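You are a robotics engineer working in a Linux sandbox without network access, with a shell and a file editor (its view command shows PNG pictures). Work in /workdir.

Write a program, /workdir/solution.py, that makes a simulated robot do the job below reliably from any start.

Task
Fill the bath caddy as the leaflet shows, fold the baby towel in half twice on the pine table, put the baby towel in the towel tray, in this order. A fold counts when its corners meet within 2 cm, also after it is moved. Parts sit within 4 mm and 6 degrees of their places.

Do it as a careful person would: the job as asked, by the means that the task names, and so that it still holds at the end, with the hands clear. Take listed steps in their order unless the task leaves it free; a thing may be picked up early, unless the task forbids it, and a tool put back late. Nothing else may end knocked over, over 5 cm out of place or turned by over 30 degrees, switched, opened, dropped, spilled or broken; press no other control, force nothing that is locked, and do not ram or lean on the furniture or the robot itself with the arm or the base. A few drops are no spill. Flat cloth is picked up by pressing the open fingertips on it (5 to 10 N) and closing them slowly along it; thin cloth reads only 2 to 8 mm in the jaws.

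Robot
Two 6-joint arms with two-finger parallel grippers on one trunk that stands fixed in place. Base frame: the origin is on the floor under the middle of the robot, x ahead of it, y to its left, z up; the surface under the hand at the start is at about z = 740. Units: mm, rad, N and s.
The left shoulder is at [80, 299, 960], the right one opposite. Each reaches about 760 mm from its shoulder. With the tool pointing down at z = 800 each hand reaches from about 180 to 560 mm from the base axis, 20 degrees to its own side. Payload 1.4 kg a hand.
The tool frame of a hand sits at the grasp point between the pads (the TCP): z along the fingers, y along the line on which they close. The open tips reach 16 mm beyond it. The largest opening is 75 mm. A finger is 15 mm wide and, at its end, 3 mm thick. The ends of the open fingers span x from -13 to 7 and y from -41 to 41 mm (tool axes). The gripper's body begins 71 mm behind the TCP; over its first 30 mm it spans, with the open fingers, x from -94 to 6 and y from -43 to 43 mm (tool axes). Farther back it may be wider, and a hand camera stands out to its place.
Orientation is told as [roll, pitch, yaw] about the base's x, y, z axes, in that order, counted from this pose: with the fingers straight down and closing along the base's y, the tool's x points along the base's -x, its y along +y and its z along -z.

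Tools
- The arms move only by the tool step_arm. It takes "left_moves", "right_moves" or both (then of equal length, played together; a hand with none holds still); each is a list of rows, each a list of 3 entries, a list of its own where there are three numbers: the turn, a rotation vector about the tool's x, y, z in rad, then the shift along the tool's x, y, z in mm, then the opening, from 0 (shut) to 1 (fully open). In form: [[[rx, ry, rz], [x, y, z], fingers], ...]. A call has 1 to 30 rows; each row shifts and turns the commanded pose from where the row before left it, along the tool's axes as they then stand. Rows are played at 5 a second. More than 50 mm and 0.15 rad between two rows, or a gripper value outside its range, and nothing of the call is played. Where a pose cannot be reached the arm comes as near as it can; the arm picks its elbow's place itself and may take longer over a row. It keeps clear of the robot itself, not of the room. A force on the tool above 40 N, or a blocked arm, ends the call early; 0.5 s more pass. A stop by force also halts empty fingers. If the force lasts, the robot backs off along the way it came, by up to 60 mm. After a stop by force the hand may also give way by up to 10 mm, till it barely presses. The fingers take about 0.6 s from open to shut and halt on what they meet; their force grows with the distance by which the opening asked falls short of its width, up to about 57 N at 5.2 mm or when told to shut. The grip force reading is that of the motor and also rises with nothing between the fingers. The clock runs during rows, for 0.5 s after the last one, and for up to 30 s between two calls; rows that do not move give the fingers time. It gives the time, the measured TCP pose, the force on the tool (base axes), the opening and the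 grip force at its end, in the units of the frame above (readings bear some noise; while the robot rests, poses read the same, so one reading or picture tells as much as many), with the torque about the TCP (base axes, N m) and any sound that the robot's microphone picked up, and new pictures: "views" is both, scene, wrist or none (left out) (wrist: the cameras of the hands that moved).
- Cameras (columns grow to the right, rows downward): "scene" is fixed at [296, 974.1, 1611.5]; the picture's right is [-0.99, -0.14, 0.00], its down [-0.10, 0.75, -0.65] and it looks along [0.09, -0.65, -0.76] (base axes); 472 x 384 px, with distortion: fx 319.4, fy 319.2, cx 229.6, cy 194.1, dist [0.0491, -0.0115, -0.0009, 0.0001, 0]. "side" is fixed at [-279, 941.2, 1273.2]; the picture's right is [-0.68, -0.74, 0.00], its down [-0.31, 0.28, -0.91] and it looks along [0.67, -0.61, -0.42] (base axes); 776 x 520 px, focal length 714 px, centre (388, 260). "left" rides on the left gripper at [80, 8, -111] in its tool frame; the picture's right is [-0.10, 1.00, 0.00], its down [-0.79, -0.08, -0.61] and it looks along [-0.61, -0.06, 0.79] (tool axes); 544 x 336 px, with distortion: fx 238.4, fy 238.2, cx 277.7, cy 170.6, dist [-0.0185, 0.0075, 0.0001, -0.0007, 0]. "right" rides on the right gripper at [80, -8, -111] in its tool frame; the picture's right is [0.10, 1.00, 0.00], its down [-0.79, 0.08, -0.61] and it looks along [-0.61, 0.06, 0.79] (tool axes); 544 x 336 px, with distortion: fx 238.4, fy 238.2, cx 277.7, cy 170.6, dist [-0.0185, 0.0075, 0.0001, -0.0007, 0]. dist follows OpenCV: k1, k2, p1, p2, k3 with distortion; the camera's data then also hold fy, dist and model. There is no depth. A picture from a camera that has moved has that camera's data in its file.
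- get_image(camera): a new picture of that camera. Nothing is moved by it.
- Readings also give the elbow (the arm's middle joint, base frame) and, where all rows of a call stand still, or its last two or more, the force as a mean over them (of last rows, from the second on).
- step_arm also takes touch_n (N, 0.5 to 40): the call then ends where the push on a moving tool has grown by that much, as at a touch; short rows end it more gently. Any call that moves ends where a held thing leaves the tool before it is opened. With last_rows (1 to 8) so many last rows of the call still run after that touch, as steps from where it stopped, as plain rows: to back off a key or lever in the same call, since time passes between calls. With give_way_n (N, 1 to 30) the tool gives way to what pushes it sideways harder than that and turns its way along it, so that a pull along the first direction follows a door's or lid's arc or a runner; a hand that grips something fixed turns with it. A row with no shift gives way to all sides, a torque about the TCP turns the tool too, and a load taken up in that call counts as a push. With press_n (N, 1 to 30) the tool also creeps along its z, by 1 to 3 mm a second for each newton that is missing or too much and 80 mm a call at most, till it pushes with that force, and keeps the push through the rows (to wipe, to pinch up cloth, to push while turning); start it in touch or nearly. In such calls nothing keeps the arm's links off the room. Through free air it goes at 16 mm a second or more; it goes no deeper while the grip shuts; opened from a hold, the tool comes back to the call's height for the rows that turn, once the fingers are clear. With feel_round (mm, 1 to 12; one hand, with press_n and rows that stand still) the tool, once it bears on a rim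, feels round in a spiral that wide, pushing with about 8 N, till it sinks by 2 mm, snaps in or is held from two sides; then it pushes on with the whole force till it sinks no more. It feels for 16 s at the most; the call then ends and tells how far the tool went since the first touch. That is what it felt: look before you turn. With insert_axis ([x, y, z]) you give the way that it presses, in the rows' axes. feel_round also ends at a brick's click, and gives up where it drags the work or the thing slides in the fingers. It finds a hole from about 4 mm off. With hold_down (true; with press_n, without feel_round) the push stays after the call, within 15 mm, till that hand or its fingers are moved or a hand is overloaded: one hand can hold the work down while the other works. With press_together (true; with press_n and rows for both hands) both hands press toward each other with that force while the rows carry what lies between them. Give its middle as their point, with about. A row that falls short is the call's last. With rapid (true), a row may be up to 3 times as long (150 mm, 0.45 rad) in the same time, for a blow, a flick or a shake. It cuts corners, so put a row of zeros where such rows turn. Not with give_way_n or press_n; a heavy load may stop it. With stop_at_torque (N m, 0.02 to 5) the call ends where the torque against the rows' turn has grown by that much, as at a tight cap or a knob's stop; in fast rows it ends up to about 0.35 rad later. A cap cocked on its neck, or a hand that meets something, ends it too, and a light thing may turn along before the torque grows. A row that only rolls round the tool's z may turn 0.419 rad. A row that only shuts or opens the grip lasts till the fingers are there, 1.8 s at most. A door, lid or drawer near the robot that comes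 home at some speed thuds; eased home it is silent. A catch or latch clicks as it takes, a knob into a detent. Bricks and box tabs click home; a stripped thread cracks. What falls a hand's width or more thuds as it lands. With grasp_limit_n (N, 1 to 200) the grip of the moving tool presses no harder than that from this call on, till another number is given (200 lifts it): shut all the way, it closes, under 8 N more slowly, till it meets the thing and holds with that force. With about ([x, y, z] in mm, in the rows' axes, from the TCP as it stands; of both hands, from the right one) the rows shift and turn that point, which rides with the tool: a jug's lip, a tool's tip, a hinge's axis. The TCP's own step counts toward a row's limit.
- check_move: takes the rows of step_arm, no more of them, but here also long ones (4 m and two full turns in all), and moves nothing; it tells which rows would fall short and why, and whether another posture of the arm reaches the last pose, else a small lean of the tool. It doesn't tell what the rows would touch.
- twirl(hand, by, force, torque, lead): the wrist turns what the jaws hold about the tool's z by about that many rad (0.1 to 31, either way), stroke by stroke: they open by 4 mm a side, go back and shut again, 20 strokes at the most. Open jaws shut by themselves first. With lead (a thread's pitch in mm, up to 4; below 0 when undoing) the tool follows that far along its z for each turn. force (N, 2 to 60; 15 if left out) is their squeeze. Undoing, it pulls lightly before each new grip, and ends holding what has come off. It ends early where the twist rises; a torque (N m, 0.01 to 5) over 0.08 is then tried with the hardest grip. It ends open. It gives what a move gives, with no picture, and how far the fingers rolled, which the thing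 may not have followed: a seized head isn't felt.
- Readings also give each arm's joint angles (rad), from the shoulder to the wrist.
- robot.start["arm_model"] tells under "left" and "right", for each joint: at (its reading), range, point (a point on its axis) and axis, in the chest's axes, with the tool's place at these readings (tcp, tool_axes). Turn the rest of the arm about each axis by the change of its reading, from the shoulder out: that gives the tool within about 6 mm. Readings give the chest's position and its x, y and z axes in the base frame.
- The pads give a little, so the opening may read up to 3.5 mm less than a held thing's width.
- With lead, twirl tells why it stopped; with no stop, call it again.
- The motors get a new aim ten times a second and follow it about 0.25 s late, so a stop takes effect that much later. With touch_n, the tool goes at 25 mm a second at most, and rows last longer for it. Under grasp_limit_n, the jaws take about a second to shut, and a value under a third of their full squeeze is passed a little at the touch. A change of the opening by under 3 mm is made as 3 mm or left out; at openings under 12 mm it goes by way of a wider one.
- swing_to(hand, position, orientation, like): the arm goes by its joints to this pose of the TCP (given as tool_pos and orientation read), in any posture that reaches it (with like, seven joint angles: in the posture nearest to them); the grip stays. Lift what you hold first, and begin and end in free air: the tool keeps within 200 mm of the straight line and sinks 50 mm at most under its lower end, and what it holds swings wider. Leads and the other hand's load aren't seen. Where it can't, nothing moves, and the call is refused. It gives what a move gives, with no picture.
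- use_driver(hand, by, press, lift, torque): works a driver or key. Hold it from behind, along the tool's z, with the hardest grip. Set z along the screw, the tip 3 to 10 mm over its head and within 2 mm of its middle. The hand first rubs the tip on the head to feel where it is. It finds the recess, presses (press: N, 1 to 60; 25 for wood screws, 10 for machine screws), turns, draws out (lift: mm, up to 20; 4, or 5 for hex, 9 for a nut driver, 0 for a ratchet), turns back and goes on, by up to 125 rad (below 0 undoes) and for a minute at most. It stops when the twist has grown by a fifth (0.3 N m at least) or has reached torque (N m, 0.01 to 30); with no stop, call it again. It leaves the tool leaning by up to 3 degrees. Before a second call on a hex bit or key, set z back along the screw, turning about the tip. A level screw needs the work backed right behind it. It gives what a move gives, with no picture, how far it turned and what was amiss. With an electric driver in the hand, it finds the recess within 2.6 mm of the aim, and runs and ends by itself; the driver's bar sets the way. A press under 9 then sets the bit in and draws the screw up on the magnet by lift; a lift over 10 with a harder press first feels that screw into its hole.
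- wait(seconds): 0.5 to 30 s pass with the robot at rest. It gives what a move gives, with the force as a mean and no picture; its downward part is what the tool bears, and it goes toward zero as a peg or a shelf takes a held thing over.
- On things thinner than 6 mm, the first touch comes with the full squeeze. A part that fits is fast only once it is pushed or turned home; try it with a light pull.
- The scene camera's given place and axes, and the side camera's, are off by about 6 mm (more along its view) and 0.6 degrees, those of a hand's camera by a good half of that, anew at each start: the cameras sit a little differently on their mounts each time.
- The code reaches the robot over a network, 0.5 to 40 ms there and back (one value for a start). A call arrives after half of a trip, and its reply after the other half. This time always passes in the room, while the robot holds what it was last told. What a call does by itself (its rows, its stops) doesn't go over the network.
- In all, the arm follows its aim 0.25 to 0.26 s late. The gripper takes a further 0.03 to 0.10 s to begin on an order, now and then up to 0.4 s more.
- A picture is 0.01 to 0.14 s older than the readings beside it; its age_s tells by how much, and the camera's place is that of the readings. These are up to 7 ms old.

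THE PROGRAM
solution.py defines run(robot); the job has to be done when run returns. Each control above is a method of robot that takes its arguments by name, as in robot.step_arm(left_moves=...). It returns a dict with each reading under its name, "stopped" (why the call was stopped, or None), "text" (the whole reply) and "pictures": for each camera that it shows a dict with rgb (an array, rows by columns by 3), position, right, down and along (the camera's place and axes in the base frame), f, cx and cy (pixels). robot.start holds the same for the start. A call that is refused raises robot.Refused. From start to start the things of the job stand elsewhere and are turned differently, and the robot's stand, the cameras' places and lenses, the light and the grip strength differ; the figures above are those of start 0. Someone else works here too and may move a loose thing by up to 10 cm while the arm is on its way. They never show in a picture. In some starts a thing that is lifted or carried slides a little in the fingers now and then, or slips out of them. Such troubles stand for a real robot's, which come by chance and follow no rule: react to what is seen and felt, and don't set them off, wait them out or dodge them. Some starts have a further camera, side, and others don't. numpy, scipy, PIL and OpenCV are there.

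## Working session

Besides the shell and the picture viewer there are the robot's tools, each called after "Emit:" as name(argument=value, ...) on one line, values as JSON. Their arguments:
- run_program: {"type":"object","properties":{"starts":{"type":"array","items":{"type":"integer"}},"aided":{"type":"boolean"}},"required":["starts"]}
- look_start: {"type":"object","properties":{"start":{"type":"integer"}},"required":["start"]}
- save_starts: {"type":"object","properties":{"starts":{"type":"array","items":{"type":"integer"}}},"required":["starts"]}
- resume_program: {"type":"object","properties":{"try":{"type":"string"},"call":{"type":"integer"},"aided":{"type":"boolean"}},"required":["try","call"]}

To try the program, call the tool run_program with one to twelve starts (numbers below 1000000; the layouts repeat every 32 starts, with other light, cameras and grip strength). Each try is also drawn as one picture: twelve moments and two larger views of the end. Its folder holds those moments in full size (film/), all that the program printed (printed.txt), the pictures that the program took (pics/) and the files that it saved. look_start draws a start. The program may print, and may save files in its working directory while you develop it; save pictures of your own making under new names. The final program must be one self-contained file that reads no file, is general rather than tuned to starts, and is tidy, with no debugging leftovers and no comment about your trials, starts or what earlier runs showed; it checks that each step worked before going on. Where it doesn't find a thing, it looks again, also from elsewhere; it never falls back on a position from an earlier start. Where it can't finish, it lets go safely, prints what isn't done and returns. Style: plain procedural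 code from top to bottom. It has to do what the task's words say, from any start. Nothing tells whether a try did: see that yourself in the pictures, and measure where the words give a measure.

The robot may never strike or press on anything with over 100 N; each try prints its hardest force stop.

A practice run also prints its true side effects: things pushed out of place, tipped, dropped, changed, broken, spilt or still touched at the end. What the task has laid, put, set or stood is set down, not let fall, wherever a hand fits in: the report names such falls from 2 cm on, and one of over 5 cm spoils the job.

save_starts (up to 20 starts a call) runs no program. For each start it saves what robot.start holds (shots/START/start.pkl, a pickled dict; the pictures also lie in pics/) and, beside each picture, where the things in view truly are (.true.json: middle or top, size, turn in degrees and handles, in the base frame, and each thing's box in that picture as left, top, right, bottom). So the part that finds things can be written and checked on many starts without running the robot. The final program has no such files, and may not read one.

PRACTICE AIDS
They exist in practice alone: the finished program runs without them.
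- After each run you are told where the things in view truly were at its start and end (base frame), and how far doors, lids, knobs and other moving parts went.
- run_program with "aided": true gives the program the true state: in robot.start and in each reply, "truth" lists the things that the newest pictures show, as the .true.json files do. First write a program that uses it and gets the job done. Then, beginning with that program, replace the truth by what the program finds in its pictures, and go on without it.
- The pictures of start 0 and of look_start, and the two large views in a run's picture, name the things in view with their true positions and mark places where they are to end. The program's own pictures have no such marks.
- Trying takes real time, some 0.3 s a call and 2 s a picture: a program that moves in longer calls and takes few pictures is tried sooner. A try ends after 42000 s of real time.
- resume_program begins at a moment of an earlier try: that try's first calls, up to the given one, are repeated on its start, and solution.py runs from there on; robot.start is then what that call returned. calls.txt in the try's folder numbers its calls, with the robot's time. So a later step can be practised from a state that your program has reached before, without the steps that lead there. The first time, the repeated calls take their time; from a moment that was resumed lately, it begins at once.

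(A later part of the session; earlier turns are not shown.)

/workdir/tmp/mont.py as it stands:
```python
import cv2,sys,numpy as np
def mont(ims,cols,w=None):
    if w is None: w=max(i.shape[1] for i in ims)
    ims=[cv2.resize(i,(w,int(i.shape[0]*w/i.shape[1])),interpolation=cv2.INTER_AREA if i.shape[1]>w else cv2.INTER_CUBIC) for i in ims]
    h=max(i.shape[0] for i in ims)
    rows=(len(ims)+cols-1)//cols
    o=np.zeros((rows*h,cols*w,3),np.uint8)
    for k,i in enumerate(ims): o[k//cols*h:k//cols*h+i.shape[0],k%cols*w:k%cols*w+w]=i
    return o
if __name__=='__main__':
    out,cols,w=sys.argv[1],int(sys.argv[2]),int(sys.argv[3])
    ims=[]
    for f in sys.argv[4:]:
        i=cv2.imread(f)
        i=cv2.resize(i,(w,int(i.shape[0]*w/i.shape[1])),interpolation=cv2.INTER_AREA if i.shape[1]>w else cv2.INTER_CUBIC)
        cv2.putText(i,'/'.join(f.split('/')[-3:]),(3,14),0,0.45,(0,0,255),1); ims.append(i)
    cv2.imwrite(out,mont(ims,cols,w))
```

```bash
cd /workdir && python3 tmp/ts.py 077 | cut -c1-175; python3 tmp/t1.py 077; python3 tmp/t2.py 077
```

```text
077_start0
  F1 @73 85 [2.3, 2.3] [-0.1, 0.3] l s0.10  c0.3 L(-11   9) R(  4  20) z[11.  9.]
  fold2 @123 L2(-10   8) L3(  1  -7) L4( -2 -10) z[10. 14. 21.] max 20 132 [6.6] [-0.05] r s0.25 d120 c0.3 g L(-11   7) R(  7  19)
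  tray  @163 L2( -9   1) L3(  8 -19) L4( 14 -28) z[14. 17. 24.] max 37 176 [8.4] [-0.05] r s0.30 d c0.1 box [-84 -89] [92 58] [0. 0.]  [-85.3]
  jog   @163 L2( -9   1) L3(  6 -16) L4( 11 -27) z[14. 18. 25.] max 35  box [-86 -47] [82 85] [0. 0.]  [-44.7]
077_start4
  F1 @101 113 [4.3, 2.2] [0.0, 0.4] l s0.10  c0.8 L(-48   2) R(-32  22) z[36. 36.]
  fold2 @151 L2( 10  -1) L3( 31 -32) L4( 14 -38) z[ 5.  6. 21.] max 45 160 [5.6] [0.0] r s0.25 d120 c0.2 g L(-52   1) R(-21  16)
  tray  @191 L2(  1   7) L3( 34   6) L4( 29 -16) z[12. 17. 24.] max 36 204 [7.8] [-0.1] r s0.30 d c0.4 box [-77 -58] [87 69] [ 0. -1.]  [-62.4]
  jog   @191 L2(  9   1) L3( 33  -2) L4( 18 -17) z[11. 29. 30.] max 33  box [-83 -51] [85 84] [ 0. -1.]  [-44.3]
077_start8
  F1 @74 86 [2.4, 3.1] [-0.15, 0.15] l s0.10  c0.0 L(-10   7) R(  2  12) z[10.  9.]
  fold2 @124 L2(-11   7) L3( -3   1) L4( -6  -9) z[10. 16. 21.] max 16 133 [5.5] [-0.2] l s0.25 d0 c3.6 g L(-11   7) R(  7  12)
    REGAIN 171 right None [ -3.4  52.3 -69.7  12.6 -15.3   6.9]
  tray  @164 L2(-11   8) L3( -6   5) L4(-11 -11) z[14. 21. 25.] max 19 178 [7.3] [-0.1] r s0.30 d c0.3 box [-100 -83] [79 62] [0. 0.]  [-74.7]
  jog   @164 L2(-14   2) L3( -8   3) L4( -4 -10) z[16. 22. 25.] max 15  box [-104 -78] [83 86] [0. 0.]  [-52.5]
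  jog   @164 L2(-14   1) L3( -9   3) L4( -5  -8) z[17. 26. 26.] max 15  box [-106 -78] [86 86] [0. 0.]  [-51.3]
  jog   @164 L2(-15   2) L3(-10   3) L4( -5  -7) z[18. 27. 27.] max 15  box [-106 -78] [88 86] [0. 0.]  [-51.2]
077_start10
  F1 @73 86 [2.4, 2.4] [-0.15, 0.15] l s0.10  c0.0 L( -4   7) R(  3  12) z[10. 10.]
    TUCK 9.655549896012268
  fold2 @123 L2( -6   6) L3(  1  21) L4(  4   9) z[ 8. 12. 20.] max 21 132 [8.8] [-0.05] l s0.18 d0 c0.1 g L( -5   6) R(  5  10)
  tray  @163 L2( -4   5) L3(  1  19) L4(  9   6) z[12. 16. 24.] max 19 176 [9.4] [0.0] r s0.30 d c0.0 box [-82 -81] [85 54] [0. 0.]  [-79.]
  jog   @163 L2( -6   5) L3(  1  14) L4(  8   5) z[14. 16. 29.] max 14  box [-91 -62] [85 87] [0. 0.]  [-49.7]
077_start12
  F1 @106 118 [3.5, 2.4] [-0.1, 0.25] l s0.10  c0.1 L(-10  10) R(  4  19) z[10.  9.]
  fold2 @155 L2(-11  10) L3( -6   9) L4( -6  -3) z[ 9. 15. 22.] max 15 164 [4.3] [-0.05] l s0.25 d0 c0.4 g L(-10  10) R( 10  18)
  tray  @195 L2( -7   8) L3( -3   7) L4( -5 -15) z[14. 20. 24.] max 23 208 [8.2] [0.0] r s0.30 d c0.0 box [-87 -77] [79 56] [0. 0.]  [-77.]
  jog   @195 L2(-10   1) L3( -6   1) L4(  3 -15) z[14. 20. 24.] max 20  box [-99 -56] [80 86] [0. 0.]  [-46.3]
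077_start14
    REGAIN 84 left stopped in row 3 (right hand): the force on the tool passed its limit at 40 N (the readings are
    REGAIN 85 right stopped in row 3 (right hand): the force on the tool passed its limit at 40 N (the readings ar
  F1 @73 88 [2.5, 2.2] [0.15, 0.7] l s0.10  c5.3 L(-10   5) R(  1  14) z[11. 11.]
    TUCK 0.6295951890509528
  fold2 @126 L2( -9   3) L3(-11  21) L4(-15  -7) z[ 9. 13. 25.] max 28 135 [6.7] [-0.05] r s0.12 d90 c0.5 g L(-11   5) R(  1   8)
  tray  @166 L2( -8  -1) L3( -7  16) L4( -6 -15) z[13. 18. 28.] max 31 179 [8.4] [0.0] r s0.30 d c0.0 box [-84 -80] [76 61] [0. 0.]  [-82.4]
  jog   @166 L2( -7  -2) L3( -9   2) L4(  2 -15) z[16. 19. 33.] max 20  box [-100 -65] [86 85] [0. 0.]  [-49.1]
077_start17
  F1 @74 86 [3.4, 2.6] [-0.15, 0.25] l s0.10  c0.2 L( -7   5) R(  0  10) z[11.  9.]
  fold2 @124 L2( -8   0) L3(  6   0) L4(  5 -24) z[ 9. 15. 20.] max 27 133 [5.6] [0.0] r s0.25 d90 c0.1 g L( -8   1) R( -3   7)
  tray  @164 L2( -6  -3) L3(  6   1) L4( 15 -32) z[13. 19. 22.] max 36 177 [8.6] [0.0] r s0.30 d c0.0 box [-87 -86] [86 52] [0. 0.]  [-84.1]
  jog   @164 L2( -6   1) L3(  6   2) L4( 19 -24) z[13. 19. 22.] max 35  box [-102 -50] [81 88] [0. 0.]  [-47.1]
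077_start18
  F1 @100 113 [2.3, 2.0] [-0.15, 0.15] l s0.10  c0.0 L( -6   3) R(  2   7) z[10. 10.]
  fold2 @151 L2( -7   3) L3( -6   4) L4( -8 -11) z[ 9. 15. 21.] max 15 160 [6.3] [0.0] l s0.25 d0 c0.0 g L( -7   3) R(  4   7)
  tray  @191 L2( -7   0) L3( -6   4) L4(  2 -15) z[13. 18. 25.] max 21 204 [6.9] [-0.1] r s0.30 d c0.2 box [-87 -75] [78 58] [0. 0.]  [-80.1]
  jog   @191 L2( -7   1) L3( -5   2) L4(  3 -14) z[13. 19. 25.] max 18  box [-102 -64] [84 87] [0. 0.]  [-50.7]
077_start19
    REGAIN 29 left None [  2.8  23.  -26.9  23.  -16.3  17.3]
  F1 @80 92 [3.4, 1.8] [-0.15, 0.15] l s0.10  c0.0 L( -7   8) R(  9  17) z[12.  9.]
  fold2 @130 L2( -7   8) L3( -5  10) L4(-13  -3) z[11. 17. 27.] max 15 139 [4.9] [-0.05] r s0.20 d120 c1.2 g L( -7   9) R( 13  14)
  tray  @170 L2( -5   7) L3( -3  10) L4( -7  -7) z[16. 22. 32.] max 17 183 [8.1] [-0.2] r s0.30 d c1.4 box [-91 -76] [79 61] [0. 0.]  [-76.8]
  jog   @170 L2( -7   7) L3( -5   9) L4( -5  -8) z[16. 22. 32.] max 17  box [-91 -76] [80 61] [0. 0.]  [-77.7]
  jog   @170 L2( -9   2) L3( -6   4) L4( -4 -10) z[17. 23. 32.] max 14  box [-101 -71] [89 84] [0. 0.]  [-53.2]
  jog   @170 L2( -8   1) L3( -6   3) L4( -4 -10) z[17. 23. 32.] max 13  box [-101 -70] [90 85] [0. 0.]  [-51.]
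077_start20
  F1 @77 90 [2.4, 3.4] [-0.15, 0.15] l s0.10  c0.0 L( -5   5) R(  5  15) z[10. 10.]
  fold2 @128 L2( -7   1) L3( -2   9) L4(-12 -12) z[10. 16. 23.] max 23 137 [6.5] [0.0] r s0.25 d60 c0.0 g L( -8   1) R(  6  11)
  tray  @168 L2( -3  -6) L3( -4   6) L4(  7 -16) z[13. 19. 26.] max 25 181 [8.5] [-0.25] r s0.30 d c3.2 box [-89 -85] [80 52] [0. 0.]  [-93.6]
  jog   @168 L2( -5   1) L3( -1   2) L4(  5 -14) z[14. 20. 32.] max 18  box [-106 -70] [82 88] [0. 0.]  [-46.7]
077_start22
  F1 @73 85 [2.4, 2.4] [-0.15, 0.2] l s0.10  c0.0 L(-11  11) R(  8  19) z[9. 9.]
  fold2 @122 L2(-11  10) L3( -1  -1) L4( -6  -7) z[ 9. 15. 21.] max 18 131 [5.5] [-0.1] l s0.25 d0 c1.3 g L(-12  11) R( 12  18)
  tray  @162 L2(-14   5) L3( -4   4) L4(  3  -9) z[13. 19. 25.] max 22 175 [7.9] [-0.2] r s0.30 d c1.0 box [-86 -70] [81 60] [0. 0.]  [-72.5]
  jog   @162 L2(-10   4) L3( -3   4) L4(  2 -10) z[13. 19. 25.] max 18  box [-94 -57] [85 87] [0. 0.]  [-49.3]
077_start31
  F1 @73 85 [3.3, 1.7] [-0.05, 0.3] l s0.10  c0.3 L( -8   4) R(  4  11) z[11. 10.]
  fold2 @122 L2( -9   4) L3(-10   5) L4(-13  -7) z[10. 16. 23.] max 15 131 [4.0] [-0.15] l s0.25 d0 c2.0 g L( -9   4) R(  7  11)
  tray  @162 L2( -7  -4) L3(-12   0) L4( -2 -18) z[14. 19. 26.] max 20 175 [6.9] [-0.3] r s0.30 d c2.8 box [-85 -70] [84 58] [0. 0.]  [-77.8]
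  jog   @162 L2( -8   0) L3(-11   2) L4( -7 -16) z[13. 19. 28.] max 18  box [-95 -63] [89 86] [0. 0.]  [-49.5]
/077 0 near (  0 133   2 -126) pr ( -4   2  -1  -2  -4   3) far (  0 130  -1 -129) miss (  3  -5   1   2   6   2) knot (-28  11  37) (-27  20  44) end (-11   9   8) (  4  20   6) w 259 (-10  30)
/077 4 near (-20 115  -2 -118) pr (  0   1   5   0  -3   1) far (  4 129   1 -129) miss (  3  -8   0   2   9   4) knot (-42 -16  23) (-33  24  42) end (-48   2  33) (-32  22  33) w 258 (  0  39)
/077 8 near (  0 130  -2 -129) pr ( -4   1   2  -1  -2   0) far (  4 130   0 -129) miss (  4  -6  -2  -2  11   1) knot (-29   6  32) (-33  19  49) end (-10   7   7) (  2  12   6) w 259 (-15  15)
077 10 near (  0 133  -4 -126) pr ( -3   1   3  -1  -3   1) far (  4 130  -1 -129) miss (  3  -7   2   5   7   6) knot (-30   8  46) (-27  24  53) end ( -4   7   7) (  3  12   7) w 259 (-15  15)
077 12 near (  0 130  -4 -125) pr ( -3   1   0   0  -2   2) far (  2 131  -1 -128) miss (  4  -9   0   6  11   3) knot (-28   2  37) (-26  24  48) end (-10  10   7) (  4  19   6) w 259 (-10  25)
077 14 near ( -2 124   4 -135) pr ( -2   2  -1  -2  -3   4) far (  5 130   0 -129) miss (  1  -5   1   1   4   1) knot (-31   9  40) (-28  26  40) end (-10   5   8) (  1  14   8) w 259 ( 15  64)
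077 17 near (  1 131   1 -128) pr ( -4   2   0  -2  -3   0) far (  3 130   0 -129) miss (  4  -7   2   2   7   0) knot (-27   6  40) (-27  19  48) end ( -7   5   8) (  0  10   6) w 259 (-15  25)
077 18 near ( -1 128  -3 -127) pr ( -5   2   0  -1  -2  -1) far (  1 129   0 -130) miss (  2  -5  -1   0   6   3) knot (-28   0  43) (-29  18  52) end ( -6   3   7) (  2   7   7) w 259 (-15  15)
077 19 near (  0 127   1 -132) pr ( -2   0   1  -2  -2  -3) far ( -1 130   1 -129) miss ( -4  -6   0   1  10   0) knot (-31   8  37) (-29  19  50) end ( -7   8   9) (  9  17   6) w 260 (-15  15)
077 20 near ( -1 132   1 -128) pr ( -1   2   0  -4   0   1) far ( -1 126   0 -133) miss (  4  -8   3   5   7   2) knot (-28   2  39) (-28  19  48) end ( -5   5   7) (  5  15   7) w 259 (-15  15)
077 22 near (  0 129  -2 -130) pr ( -4   2   0  -2  -2   0) far (  4 129   2 -130) miss (  4  -5   0   2   5   3) knot (-30   1  37) (-28  19  48) end (-11  11   6) (  8  19   6) w 259 (-15  20)
077 31 near (  1 128   4 -131) pr ( -4   0  -3  -1  -2  -1) far ( -3 134  -4 -125) miss (  2  -8   1   1   8   3) knot (-31   5  40) (-29  18  49) end ( -8   4   8) (  4  11   7) w 259 ( -5  30)
077 8 [-0.2] l s0.25 d0 w5.3 r1 ( 99  99) r2 ( 99  99) pr (  0   0   2) l3 (  8  87) miss (  1  -1   4) sc-12 knot ( -4  -7  34) ( -7 -16) end (-11   7) ( -3   1) ( -6  -9) mv (  0   0)
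077 10 [-0.05] l s0.18 d0 w8.3 r1 ( 99  99) r2 ( 99  99) pr ( -4   4   5) l3 (  6  88) miss (  5   0   2) sc-14 knot (  0 -49  63) ( -5 -65) end ( -6   6) (  1  21) (  4   9) mv (  0   0)
077 18 [0.0] l s0.25 d0 w4.0 r1 ( 99  99) r2 ( 99  99) pr ( -1  -1   2) l3 (  6  88) miss ( -2   2  -1) sc-14 knot ( -8  -6  37) (-11 -20) end ( -7   3) ( -6   4) ( -8 -11) mv (  0   0)
077 19 [-0.05] r s0.20 d120 w4.7 r1 ( 99  99) r2 ( 99  99) pr ( -4  -1  -4) l3 ( 13  88) miss ( -2  -2   3) sc 10 knot ( -7   6  29) ( -9 -19) end ( -7   8) ( -5  10) (-13  -3) mv (  0   0)
077 22 [-0.1] l s0.25 d0 w5.3 r1 ( 99  99) r2 ( 99  99) pr ( -2  -2   2) l3 ( 15  89) miss ( -1   0   0) sc-14 knot ( -1  -9  33) ( -7 -15) end (-11  10) ( -1  -1) ( -6  -7) mv (  0   0)
077 31 [-0.15] l s0.25 d0 w4.0 r1 ( 99  99) r2 ( 99  99) pr ( -4  -1   2) l3 (  7  90) miss (  0   2  -1) sc-13 knot (-13   2  28) (-16 -14) end ( -9   4) (-10   5) (-13  -7) mv (  0   0)
```

View /workdir/runs/077_start4/film.png

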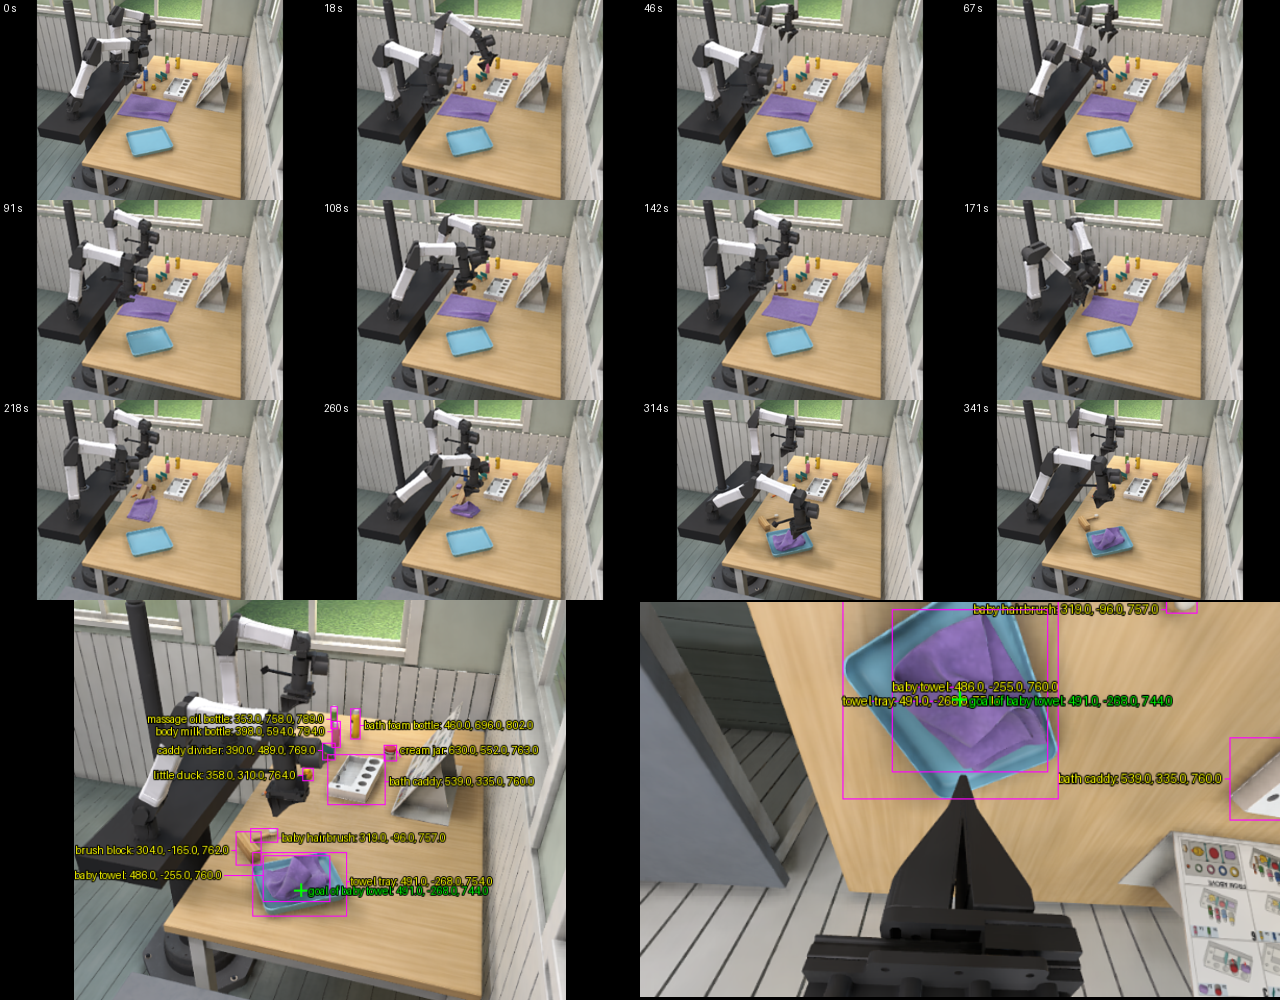

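```bash
cd /workdir && sed -n 1,45p runs/077_start4/log.txt | cut -c1-260; ls runs/077_start4/v*.pkl | tr '\n' ' '; cat tmp/tv.py
```

```text
SNAP flat 53 [225 191 748 216 -66 743 552 -55 743 561 172 743] 770.0 0.95
TRAY 57 [ 495.2 -266.6] yaw 31.6 (array([4.2, 0.4]), np.float64(-1.4))
 BOX 73 [392.  60.] 0.0 [360. 256.] 0
STAGE 0 73
 EDGE 73 [218.7  61.2] yaw -1.2 half 125.3 moved [ 4.2 -1. ] true [(0, 4, 130), (1, 0, -127)]
 pre 80
SNAP fold1 84 [241 171 749 243 -63 743 578 -86 743 578 172 743] 758.0 0.96
REL fold1 [-337   -1 -335   23] z [9 3 3 3] max 337
 BOX 101 [413.3  44. ] -0.8 [346.1 256.2] 0
STAGE 0 101
 EDGE 101 [251.9  55.3] yaw -3.4 half 120.4 moved [10.8  4.8] true [(0, -18, 115), (1, -2, -119)]
 lane [275.9  35.9] [  0. -18.]
 EDGE 110 [252.9  54.9] yaw -3.9 half 120.3 moved [ 1.1 -0.3] true [(0, -20, 115), (1, -2, -118)]
 CORNER 110 [ -0.8 -11.5] [-20.1  -2.1]
 CORNER 110 [0.6 9. ] [-1.7  2.8]
 GRIP 113 [4.3, 2.2] [0.0, 0.4] l s0.10  c0.8 [('l', array([-0.3,  0.6,  4.9]), array([10. , -0.7])), ('r', array([ 0. , -3. ,  0.6]), array([11.8, 38.2]))]
SNAP grip 114 [258 170 745 252 -46 748 559 -90 743 570 169 743] 760.0 0.94
 CARRY 115 [('l', 4.0, array([ 3. , -1.7, -1. ]), array([ 5. , -0.3])), ('r', 2.2, array([ 1.7,  3.6, -0.6]), array([ 7.3, 38.5]))]
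SNAP carry 116 [262 168 749 250 -54 759 559 -90 743 570 169 743] 764.0 0.96
 CARRY 117 [('l', 2.5, array([ 0.9, -2.7, -1. ]), array([0., 0.])), ('r', 2.2, array([-0.9,  4.3,  0.4]), array([20.6, 37.8]))]
SNAP carry 118 [216 153 894 203 -72 907 443 -87 743 444 171 743] 910.0 0.71
 EDGE 122 [445.4  42.2] yaw 0.8 half 125.4 moved [  0.2 -16.4] true [(2, 4, 129), (3, 1, -129)]
 CARRY 123 [('l', 2.5, array([16.3,  0.6,  6.7]), array([0., 0.])), ('r', 2.2, array([1. , 6.4, 2.1]), array([-0.5, 38.9]))]
SNAP carry 124 [384 168 829 375 -56 829 441 -87 743 429 171 743] 839.0 0.45
 CORNER 126 [-8.9 -5.9] [-5.7  4.6]
 CORNER 128 [-1.5  1. ] [-4.7 -0.2]
 CARRY 129 [('l', 2.5, array([ 3.1, -7.8, -0.1]), array([0., 0.])), ('r', 2.2, array([2. , 8.7, 3.5]), array([-0.5, 38.9]))]
SNAP carry 130 [385 153 766 407 -65 785 441 -87 743 426 171 743] 788.0 0.44
 pre 130
SNAP fold1 134 [378 170 776 408 -67 776 441 -87 743 426 171 743] 779.0 0.44
REL fold1 [-48  -1 -33  20] z [36 36  3  3] max 48
 BOX 151 [365.  48.] 0.0 [158. 272.] 1
STAGE 1 151
 EDGE 151 [364.5 -82.8] yaw -1.9 half 75.5 moved [5.2 0.5] true [(1, 17, -43), (2, -2, -77)]
 EDGE 157 [367.5 -83.8] yaw -1.2 half 75.1 moved [-0.9 -3.1] true [(1, 18, -40), (2, -2, -74)]
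TRAY none 157
 GRIP 160 [5.6] [0.0] r s0.25 d120 c0.2 [('r', array([-1.6, -0.5,  0.6]), array([ 0.5, 24.7]))]
SNAP grip 161 [375 167 775 412 -66 773 434 -81 743 427 169 743] 779.0 0.43
 CARRY 162 [('r', 5.6, array([ 0. ,  0.5, -1.5]), array([-0.,  0.]))]
SNAP carry 163 [455  80 749 463 -77 832 440 -90 838 444  80 743] 867.0 0.35
 EDGE 165 [378.8  82.8] yaw -4.1 half 81.4 moved [-16.    8.8] true [(0, -3, 76), (3, -2, 65)]
 CARRY 166 [('r', 5.6, array([-0.4,  0.4, -0.1]), array([-0.,  0.]))]
SNAP carry 167 [455  80 748 481  19 804 459  14 810 444  80 743] 841.0 0.27
 EDGE 169 None
 CARRY 170 [('r', 5.6, array([-1.8, -3.3, -2.3]), array([0.4, 5. ]))]
runs/077_start4/v101.pkl runs/077_start4/v108.pkl runs/077_start4/v110.pkl runs/077_start4/v120.pkl runs/077_start4/v122.pkl runs/077_start4/v126.pkl runs/077_start4/v128.pkl runs/077_start4/v138.pkl runs/077_start4/v143.pkl runs/077_start4/v147.pkl runs/077_start4/v151.pkl runs/077_start4/v157.pkl runs/077_start4/v165.pkl runs/077_start4/v169.pkl runs/077_start4/v179.pkl runs/077_start4/v183.pkl runs/077_start4/v187.pkl runs/077_start4/v191.pkl runs/077_start4/v195.pkl runs/077_start4/v201.pkl runs/077_start4/v211.pkl runs/077_start4/v222.pkl runs/077_start4/v236.pkl runs/077_start4/v57.pkl runs/077_start4/v61.pkl runs/077_start4/v65.pkl runs/077_start4/v69.pkl runs/077_start4/v73.pkl runs/077_start4/v89.pkl runs/077_start4/v93.pkl runs/077_start4/v97.pkl # tv.py RUN:n,n ... : zoomed crops of saved hand views round the towel, upright
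from data import *
from mont import mont
ims=[]
for arg in sys.argv[1:]:
    run,idx=arg.split(':')
    have=sorted(int(f.split('/v')[-1][:-4]) for f in glob.glob('/workdir/runs/%s/v*.pkl'%run))
    for n in idx.split(','):
        n=min(have,key=lambda k:abs(k-int(n)))
        v,T=pickle.load(open('/workdir/runs/%s/v%s.pkl'%(run,n),'rb'));v=unpack(v);im=v.rgb[...,::-1].copy()
        t=next((t for t in T if t['name']=='baby towel'),None)
        if t is None: continue
        px=project(v,np.array(t['corners'],float)).clip(0,[543,335]);m=(px.min(0)+px.max(0))/2;w=min(max(np.ptp(px,axis=0)*[1,1.33])*1.35+20,440);m=m.clip([w/2,w*.375],[544-w/2,336-w*.375])
        im=cv2.resize(cv2.getRectSubPix(im,(int(w),int(w*.75)),(float(m[0]),float(m[1]))),(400,300),interpolation=cv2.INTER_CUBIC)
        for k,q in enumerate(project(v,np.array(t['own_corners'],float))):
            x,y=((q-m)*400/int(w)+[200,150]).clip(-999,999).astype(int);cv2.circle(im,(int(x),int(y)),2,[(0,255,0),(0,255,255),(0,0,255),(255,255,255)][k],-1)
        im=im[::-1,::-1].copy();cv2.putText(im,run[-2:]+' %d'%n,(5,15),0,.5,(0,0,255));ims.append(im)
cv2.imwrite('/workdir/tmp/a.png',mont(ims,min(4,len(ims))))
```

```bash
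cd /workdir/tmp && python3 tv.py 077_start4:61,89,93,108,110,120,126,138,147,157,165,169
```

```text
(no output)
```

View /workdir/tmp/a.png

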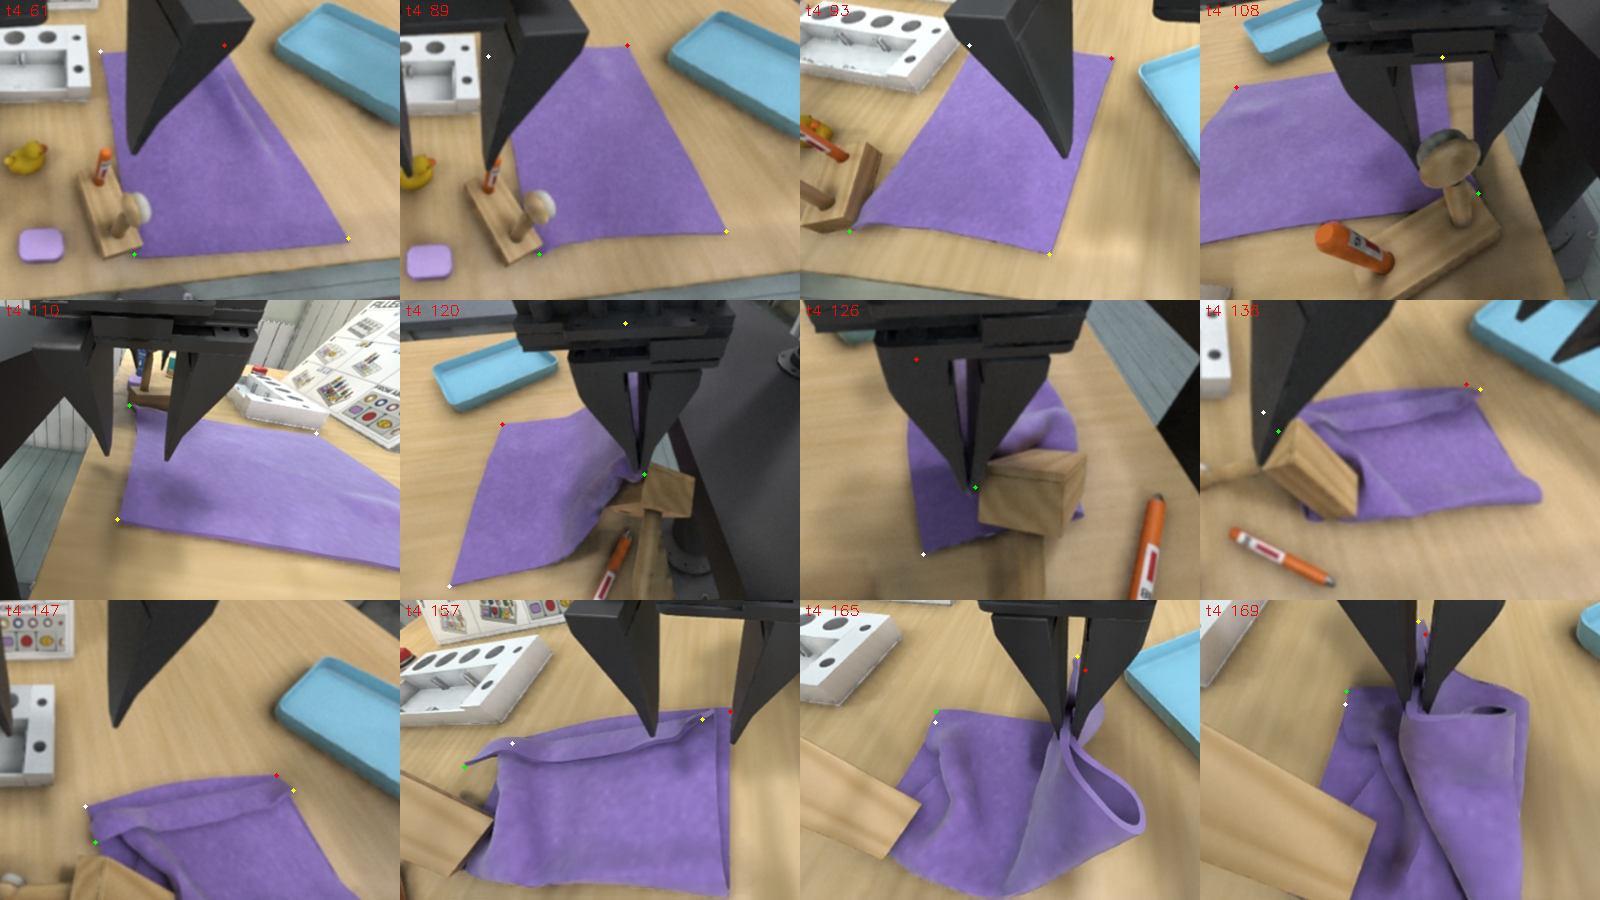

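```bash
cd /workdir
cat src/p0_head.py; cat src/p6_caddy.py
```

```text
"""Fill the bath caddy, fold the baby towel twice and lay it in the towel tray.

Both arms are first calibrated on the caddy with their hand cameras. After that every
thing is measured in a picture just before it is gripped, in the hand, and in its place.
Units are mm and rad, in the base frame.
"""
from itertools import product
from types import SimpleNamespace as Record

import cv2
import numpy as np
from scipy.optimize import least_squares
from scipy.spatial.transform import Rotation

TABLE = 740.0
UP = np.array([0.0, 0.0, 1.0])


class Trouble(Exception):
    """A step did not work out; the text says why."""



# --------------------------------------------------------- filling the caddy

OVER_ALL = TABLE + 145
SURVEY = [((260, 330, 990), 0, -0.1), ((270, 620, 990), 0.5, 0.1), ((430, 600, 1000), 0.4, 0.4), ((430, 330, 1000), 0, 0.15)]
FURTHER = [((400, 120, 990), -0.2, 0.2), ((230, 170, 1000), -0.3, -0.05), ((330, 480, 990), 1.3, 0.1), ((370, 740, 990), 0.9, 0.65),
           ((540, 450, 990), 0.2, 0.45), ((450, 380, 960), -1.0, 0.1)]


def carried_spheres(arm, thing=None, held=None):
    spheres = hand_spheres(max(arm.grip * 75, arm.width))
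    if thing:
        points = placed(thing.points[::len(thing.points) // 70 + 1], held)
        spheres = np.vstack([spheres, np.c_[points, np.ones(len(points))]])
    return spheres


def travel(arm, world, pose, thing=None, held=None):
    """Go over to above a tool pose. Gives the postures that lead down to it."""
    goal = motors_for(arm, *pose)
    if slack(goal) < 0:
        raise Trouble("a pose is out of reach")
    up, over, down = route(arm, obstacles(world, [thing]), carried_spheres(arm, thing, held), goal, TABLE + 60 if thing else OVER_ALL)
    follow((arm, up + over), rest=2, learn=0.15)
    return down


def levelled(pose):
    return pose[0], rot_z(yaw_of(pose[1]))


def note_pose(world, thing, pose):
    thing.pose = pose
    if thing.stand and is_upright(pose) and not in_caddy(world, pose[0]):
        world.stands[thing.name] = (levelled(pose), [thing.stand])


def refit(views, world, thing):
    """Fit a resting thing anew, from where it was and from where its colours are. Gives the share of its
    outline that the pictures bear out; inf if too little of it is in sight."""
    p, R = thing.pose
    if is_upright(thing.pose):
        p, R = levelled((np.r_[p[:2], TABLE + (FLOOR if in_caddy(world, p) else thing.foot)], R))
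    screens = obstacles(world, [thing])
    fit = fit_resting(views, thing, (p, R), 10, screens, 2)
    spots = np.r_[fit.pose[0][:2], p[2]] + grid(np.zeros(3), 27, 27, 3) @ rot_z(yaw_of(fit.pose[1])).T
    scores = probe_scores(views, colour_probes(thing), spots, fit.pose[1])
    if scores.max() > scores[len(scores) // 2] + 0.04:
        other = fit_resting(views, thing, (spots[scores.argmax()], R), 10, screens, 2)
        fit = other if other.share > fit.share + 0.05 and other.support > fit.support + 3 else fit
    if fit.count >= 25 and fit.share > 0.45 and np.linalg.norm(fit.pose[0] - p) < 42:
        note_pose(world, thing, fit.pose)
    return fit.share if fit.count >= 45 or fit.share > 0.45 else np.inf


def see_caddy(view, world, caddy, spread, screens):
    """The caddy's pose as this picture shows it, from a guess; the world's caddy follows it."""
    for doubt in (spread, 8):
        fit, share, count, _ = fit_caddy(view, caddy, [doubt, doubt, doubt / 2 + 1, 8, 8, 4 * doubt], (2 * doubt + 3, 6, 4, 2, 2), screens)
        if share > 0.55 and count > 30:
            move_caddy(world, fit)
            return fit
    if share < 0.35 and in_sight(view, project(view, placed(CADDY_EDGES[0], caddy))).sum() > 170:
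        raise Trouble("the caddy is not where it was")
    return caddy


def move_caddy(world, pose):
    level = np.r_[pose[0][:2], TABLE], rot_z(yaw_of(pose[1]))
    for thing in world.things:
        if thing.placed:
            thing.pose = compose(level, compose(invert(world.caddy), thing.pose))
    world.caddy = level


def contents(world, held=(), moved=(np.zeros(3), np.eye(3))):
    """The solids of the things, with those in the caddy moved by a pose."""
    found = [*held] + [(compose(moved, thing.pose) if thing.placed else thing.pose, thing.solids) for thing in world.things if thing.pose is not None]
    return gather(found) if found else None


def locate_caddy(views, world):
    """Find the caddy anew if it has been moved."""
    def best_fit(poses):
        screens = [contents(world, [], compose(pose, invert(world.caddy))) for pose in poses]
        return max((fit_caddy(view, pose, [8, 8, 4, 8, 8, 50], (16, 10, 6, 4, 2, 2), screen) for view in views for pose, screen in zip(poses, screens)),
                   key=lambda fit: fit[1] * fit[2])

    fit = best_fit([world.caddy])
    if fit[1] < 0.55 or fit[2] < 70:
        top = [[x, y, 40] for x in range(-128, 129, 16) for y in (13, 67)] + [[x, y, 40] for x in (103, 129) for y in range(-66, 10, 12)]
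        wood = [[x, y, 0] for x in range(-128, 129, 16) for y in (-85, 85)] + [[x, y, 0] for x in (-147, 147) for y in range(-64, 65, 16)]
        probes, spots = [(np.array(top, float), "white"), (np.array(wood, float), "pine")], grid(world.caddy[0], 132, 132, 6)
        scores = [(probe_scores(views, probes, spots, turn), turn) for turn in (world.caddy[1] @ rot_z(yaw) for yaw in np.radians(np.arange(-45, 46, 3)))]
        fit = best_fit([(spots[score.argmax()], turn) for score, turn in sorted(scores, key=lambda item: -item[0].max())[:5]])
    if fit[1] > 0.55 and fit[2] > 70:
        move_caddy(world, fit[0])


def locate(views, world, tipped):
    """Find in the pictures whichever things are not where they were known to be."""
    locate_caddy(views, world)
    for thing in world.things:
        if thing.pose is not None and not thing.placed and refit(views, world, thing) < 0.3:
            thing.pose = None
    for thing in sorted((thing for thing in world.things if thing.pose is None), key=lambda thing: (thing.foot, -thing.solids[0][6])):
        beside = [p + 55 * rot_z(turn)[:, 0] for (p, _), _ in world.stands.values() for turn in np.arange(8) * np.pi / 4]
        fits = [search_thing(views, thing, np.eye(3), bodies(world), beside if thing.stand else [])]
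        fits += [search_thing(views, thing, tip, bodies(world), []) for tip in thing.fallen if tipped]
        if any(fits):
            note_pose(world, thing, max(filter(None, fits), key=lambda fit: fit.support).pose)


def survey(arm, world):
    """Look over the table, and from further places while a thing is missing."""
    views, world.doubted = [], False
    for places in (SURVEY, FURTHER):
        for point, yaw, lean in places:
            follow((arm, travel(arm, world, (np.array(point, float), tool_axes(yaw, lean)))), rest=2, learn=0.15)
            views.append(look(arm))
        if world.leaflet is None:
            world.leaflet = find_leaflet(views)[0]
        locate(views, world, places is FURTHER)
        if all(thing.pose is not None for thing in world.things):
            return


def as_planned(arm, world, thing, planned):
    """Look, and tell whether the thing and its neighbours are where the plan took them to be."""
    view = look(arm)
    for other in world.things:
        near = other.pose is not None and not other.placed and other.alarms < 2 and np.linalg.norm(other.pose[0] - planned[0]) < 220
        if (near or other is thing) and refit([view], world, other) < (0.25 if other is thing else 0.1):
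            other.pose, other.alarms, world.doubted = None, other.alarms + 1, True
            return False
    return np.linalg.norm(thing.pose[0] - planned[0]) < 28


def back_out(arm, distance=APPROACH):
    p, R = tool_pose(arm)
    follow((arm, line(arm, (p, R), (p - distance * R[:, 2], R), 18)), learn=0.15)


def holds(arm, grasp):
    return max(grasp.width - 7, 0.4) < arm.width < grasp.width + 5


def pick_up(arm, world, thing, grasp):
    """Grip a thing. Gives its pose in the tool's frame, or None if things were not as planned."""
    planned, opening = thing.pose, min(grasp.width + 2 * grip_gap(world, thing), 75)
    arm.grip = opening / 75
    p, R = compose(planned, grasp.tool)
    down = travel(arm, world, (p - APPROACH * R[:, 2], R))
    if len(down) > 1 and not as_planned(arm, world, thing, planned):
        return None
    follow((arm, down), rest=2)
    for back in (30, 0):
        if not as_planned(arm, world, thing, planned):
            back_out(arm, APPROACH - 30 if back == 0 else 1)
            return None
        p, R = compose(thing.pose, grasp.tool)
        move(arm, p - back * R[:, 2], R, -14 * R[:, 2], within=3.0 if back else 1.8, step=15)
    set_fingers(arm, 0, grasp_limit_n=thing.squeeze)
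    if not holds(arm, grasp):
        set_fingers(arm, opening)
        back_out(arm)
        return None
    return see_gripped(look(arm), world, thing, grasp)


def hand_freedom(view, pose, grasp, shifts, turns):
    """How a held thing's pose may be wrong: across the jaws, between them and away from the camera,
    and turned about the gripped point sideways, about the closing line and about the upright."""
    point, closing = placed(grasp.point, pose), view.tool[1][:, 1]
    return np.hstack([freedom(pose, shifts, [], (point, axes_about(closing, pose[0] - view.p))),
                      freedom(pose, [], turns, (point, axes_about(closing, UP)))])


def see_gripped(view, world, thing, grasp):
    """The pose in the tool's frame of a thing that the jaws have just shut on."""
    closing = view.tool[1][:, 1]
    pose = thing.pose[0] - closing * ((placed(grasp.point, thing.pose) - view.tool[0]) @ closing), thing.pose[1]
    ways = hand_freedom(view, pose, grasp, [1.5, 0.8, 0.5], thing.sway)
    fit, share, _ = fit_outline([view], thing.parts, pose, ways, obstacles(world, [thing]), (8, 5, 3, 2, 2), sheen=0.5)
    return compose(invert(view.tool), fit if share > 0.4 else pose)


def axes_about(y, z):
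    """Axes with this y, and their z as near as can be to the given one."""
    x = unit(np.cross(y, z))
    return np.column_stack([x, y, np.cross(x, y)])


def see_in_hand(view, world, thing, grasp, gripped):
    """The held thing's pose in the tool's frame, from a picture, and whether it has slid since it was gripped.
    Its distance from the camera shows least well, and is changed only by a slide."""
    pose, closing, screens = compose(view.tool, gripped), view.tool[1][:, 1], obstacles(world, [thing])
    ways = hand_freedom(view, pose, grasp, [1.0, 0.8, 1.0], np.multiply(thing.sway, (1, 1.5, 0.4)))
    firm = slid = fit_outline([view], thing.parts, pose, ways, screens, (5, 3, 2, 2), sheen=0.5)
    if firm[1] < 0.75:
        ways = freedom(pose, [1.0, 0.8, 6], np.maximum(thing.sway, (0, 70, 0)), (placed(grasp.point, pose), axes_about(closing, UP)))
        slid = fit_outline([view], thing.parts, pose, ways, screens, (20, 14, 8, 5, 3, 2, 2), sheen=0.5)
    if slid[1] > max(firm[1] + 0.12, 0.45):
        return compose(invert(view.tool), slid[0]), True
    return compose(invert(view.tool), firm[0]) if firm[1] > 0.35 else gripped, False


def likeliest_error(ray, misses, rim):
    """The error of a held thing's measured foot that is most worth allowing for, when the foot met the rim
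    at these measured offsets from its place. It is largest along the camera's ray."""
    draws = np.random.default_rng(0).standard_t(4, (1200, 4))
    errors = 0.8 * draws[:, :3] + 2.5 * draws[:, 3:] * ray
    weights = np.ones(len(errors))
    for offset in misses:
        weights *= 1 - 0.85 * ramp(-np.linalg.norm((offset + errors)[:, :2], axis=1), -1.6, 1.8)
    if misses:
        weights *= 0.02 + np.exp(-((np.clip(np.median(misses, 0)[2] - rim + 0.7, -6, 6) + errors[:, 2]) / 3) ** 2)
    near = np.exp(-((errors[:, None, :2] - errors[:, :2]) ** 2).sum(2) / 3) * weights
    best = near.sum(1).argmax()
    return np.r_[errors[best, :2], np.average(errors[:, 2], weights=near[best])] if misses else np.zeros(3)


def let_go(arm, world, thing, grasp):
    """Open as far as the neighbours allow, and back out."""
    solids = obstacles(world, [thing])
    gap = next((gap for gap in (8, 6, 4, 3) if clearance(arm_spheres(arm, arm.q, hand_spheres(grasp.width + 2 * gap)), solids) > 2), RELEASE_GAP)
    set_fingers(arm, min(grasp.width + 2 * gap, 75), rows=2)
    back_out(arm)


def put_down(arm, world, thing, plan, hold):
    """Carry the held thing to the plan's goal and set it down there. Where it meets a rim it is lifted,
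    and tried where the touches so far leave the most hope."""
    inside, caddy, error, misses = compose(invert(world.caddy), plan.goal), world.caddy, np.zeros(3), []
    tight = thing.socket and (plan.final or thing.stand is not None)
    rim = thing.rim if plan.final else thing.stand[6] if tight else 0
    hover = max(rim, 34) + 5 if tight else 50 + FLOOR - inside[0][2] if plan.final else 10

    def tool_at(height):
        p, R = compose(caddy, inside) if plan.final else plan.goal
        return compose((p + height * UP - error, R), invert(hold.seen))

    def measure(spread):
        nonlocal caddy
        view = look(arm)
        if not holds(arm, plan.grasp):
            raise Trouble("it slipped out of the fingers")
        hold.seen, slid = see_in_hand(view, world, thing, plan.grasp, hold.gripped)
        if slid:
            hold.gripped = hold.seen
            misses.clear()
        if plan.final:
            caddy = see_caddy(view, world, caddy, spread, contents(world, [(compose(view.tool, hold.seen), thing.solids)]))
        return unit(compose(view.tool, hold.seen)[0] - view.p)

    measure(3)
    down = travel(arm, world, tool_at(56), thing, hold.seen)
    if len(down) > 1:
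        measure(5)
    follow((arm, down), rest=2)
    for attempt in range(14 if tight else 6):
        error = likeliest_error(measure(4 if attempt == 0 else 2), misses, rim)
        for again in range(3):
            move(arm, *tool_at(hover), 12 * UP, within=1.0 if tight else 1.6, step=15, about=hold.seen[0])
            if tight and attempt == again == 0:
                measure(2)
            if np.linalg.norm(miss(arm, *tool_at(hover), hold.seen[0])[:2]) < (1.1 if tight else 2):
                break
        offset = hover * UP + sink(arm, *tool_at(hover), hold.seen[0], hover + (1 if thing.socket else 3))
        if tight and 8 <= offset[2] < rim - 5:
            offset += sink(arm, *tool_pose(arm), hold.seen[0], offset[2] - 2)
        if offset[2] < 8 and (tight or not plan.final or np.linalg.norm(offset[:2]) < 2.3):
            thing.pose = compose(tool_pose(arm), hold.seen)
            return let_go(arm, world, thing, plan.grasp)
        if offset[2] >= 8:
            misses.append(offset - error)
        follow((arm, line(arm, tool_pose(arm), tool_at(hover + 6), 9, hold.seen[0])), learn=0)
    raise Trouble("it did not go into its place")


def look_at_caddy(arm, world, postures):
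    """Pictures from some postures (None: from here), with their poses set right by what they show of the caddy."""
    views, fits = [], []
    for q in postures:
        if q is not None:
            follow((arm, travel(arm, world, forward(arm, q + arm.offsets))), rest=2)
        views.append(look(arm))
        fits.append(see_caddy(views[-1], world, world.caddy, 4, contents(world)))
    for view, fit in zip(views, fits):
        view.p, view.R = compose(compose(world.caddy, invert(fit)), (view.p, view.R))
    return views


def sits_right(views, world, thing):
    """Measure a thing at its place in the caddy, and tell whether it sits right; None if too little of it is in sight."""
    place = place_of(world.caddy, thing)
    start = place[0], rot_z(yaw_of(thing.pose[1]))
    middle = (thing.points.max(0) + thing.points.min(0)) / 2 * UP
    tilt = 60 if thing.socket and len(views) > 1 else 25
    ways = freedom(start, [3, 3, 1.2] if thing.socket else [5, 5, 1.2], [tilt, tilt, 100], (place[0] + 20 * UP, np.eye(3)))
    pose, share, count = fit_outline(views, thing.parts, start, ways, obstacles(world, [thing]))
    if count < 25:
        return None
    thing.pose = pose if share > 0.33 else None
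    off = np.linalg.norm((placed(middle, pose) - place[0])[:2])
    turn = abs(wrap(yaw_of(pose[1]) - yaw_of(place[1]), 2 * np.pi / thing.alike)) if thing.alike < YAWS else 0
    wobbles = thing.name == "thermometer" and len(views) > 1 and pose[1][2, 2] < np.cos(0.07)
    return share > 0.33 and (off < 2.9 or thing.socket) and turn < 0.08 and not wobbles


def overlooks(arm, world, thing):
    """Postures, one from each side, in which the hand's camera has the steepest and freest view of a thing's place."""
    place, solids, best = place_of(world.caddy, thing), obstacles(world, [thing]), {}
    points = placed(thing.points[::len(thing.points) // 40 + 1], place)
    for yaw, lean, aside in product(np.arange(-1.8, 1.9, 0.4), np.arange(0, 1, 0.1), (-0.6, -0.3, 0, 0.3, 0.6)):
        R = rot_z(heading(arm, place[0])) @ rot_y(-lean) @ tool_axes(yaw)
        ray = R @ unit(np.array([-0.25, aside, 0.95]))
        eye = points.mean(0) - 290 * ray
        p = eye - R @ arm.mount[0]
        q = motors_for(arm, p, R)
        if slack(q) > 0.05 and elbow_bend(arm, q) > 0.8 and p[2] > OVER_ALL + 20:
            best[yaw > 0] = min(best.get(yaw > 0, (9, q)), (ray[2] + screened(eye, points, solids).mean(), q), key=lambda item: item[0])
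    return [q for _, q in best.values()]


def is_in_place(arm, world, thing):
    """Check a thing that has just been put in; where the first look leaves a doubt, also from above."""
    put = thing.pose
    verdict = sits_right(look_at_caddy(arm, world, [None]), world, thing)
    if not verdict and not thing.socket:
        thing.pose = put
        verdict = sits_right(look_at_caddy(arm, world, overlooks(arm, world, thing)), world, thing)
    return verdict in (True, None)


def lift(arm, height):
    p, R = tool_pose(arm)
    follow((arm, line(arm, (p, R), (p + height * UP, R), 12)))


def turn_in_place(arm, world, thing, plan, held):
    """Give the held thing the plan's direction, a little lifted, and set it down where it stood."""
    rise, start = 18 if thing.socket else 5, tool_pose(arm)
    p, R = compose((placed(held[0], start), plan.goal[1]), invert(held))
    stops = [start, (start[0] + rise * UP, start[1]), (p + rise * UP, R), (p, R)]
    follow((arm, [q for a, b in zip(stops, stops[1:]) for q in line(arm, a, b, 15, held[0])]), learn=0)
    thing.pose = compose(tool_pose(arm), held)
    let_go(arm, world, thing, plan.grasp)


def transfer(arm, world, thing, plan):
    """Carry out one plan; a thing that can't be set down there is put back. Tells whether it could be gripped."""
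    near = np.linalg.norm((plan.goal[0] - thing.pose[0])[:2]) < (5 if thing.socket else 15) and is_upright(thing.pose)
    held = pick_up(arm, world, thing, plan.grasp)
    if held is None:
        return False
    if near and (not plan.final or thing.name == "hairbrush"):
        turn_in_place(arm, world, thing, plan, held)
        return True
    hold, back = Record(gripped=held, seen=held), Record(grasp=plan.grasp, goal=levelled(compose(tool_pose(arm), held)), final=False)
    was_upright, thing.pose, thing.placed = is_upright(thing.pose), None, False
    try:
        lift(arm, 45)
        put_down(arm, world, thing, plan, hold)
    except Trouble:
        if holds(arm, plan.grasp) and arm.grip == 0 and was_upright:
            put_down(arm, world, thing, back, hold)
        raise
    return True


def recover(arm, world):
    """Lower whatever is still held till it rests, let go and get clear."""
    p, R = tool_pose(arm)
    try:
        if arm.grip == 0 and arm.width > 0.4:
            sink(arm, p, R, np.zeros(3), min(p[2] - TABLE - 15, 90))
    except Trouble as trouble:
        print("While letting go: %s" % trouble)
    try:
        set_fingers(arm, min(arm.width + 6, 75), rows=2)
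        back_out(arm, 40)
    except Trouble as trouble:
        print("While getting clear: %s" % trouble)
    world.doubted = True


def fill_in(arm, world, thing):
    """Bring one thing to its place in the caddy."""
    for attempt in range(8):
        if thing.pose is None or world.doubted:
            survey(arm, world)
        if thing.pose is None:
            raise Trouble("the " + thing.name + " was not found")
        moved, plan = next_move(arm, world, thing)
        try:
            if transfer(arm, world, moved, plan) and plan.final:
                thing.placed = is_in_place(arm, world, thing)
        except Trouble as trouble:
            print("While moving the %s: %s" % (moved.name, trouble))
            moved.spurned.append(plan.grasp.key)
            recover(arm, world)
        if thing.placed:
            return
    raise Trouble("the " + thing.name + " is not in its place")


def fill_caddy(arm, world):
    """Put all things into the caddy, look it over, and set right what doesn't sit right."""
    for attempt in range(4):
        for thing in world.things:
            if not thing.placed:
                fill_in(arm, world, thing)
        views = look_at_caddy(arm, world, calibration_postures(arm, world.caddy, 4))
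        for thing in world.things:
            thing.placed = sits_right(views, world, thing) in (True, None)
        if all(thing.placed for thing in world.things):
            return
    raise Trouble("not all things sit right in the caddy")
```

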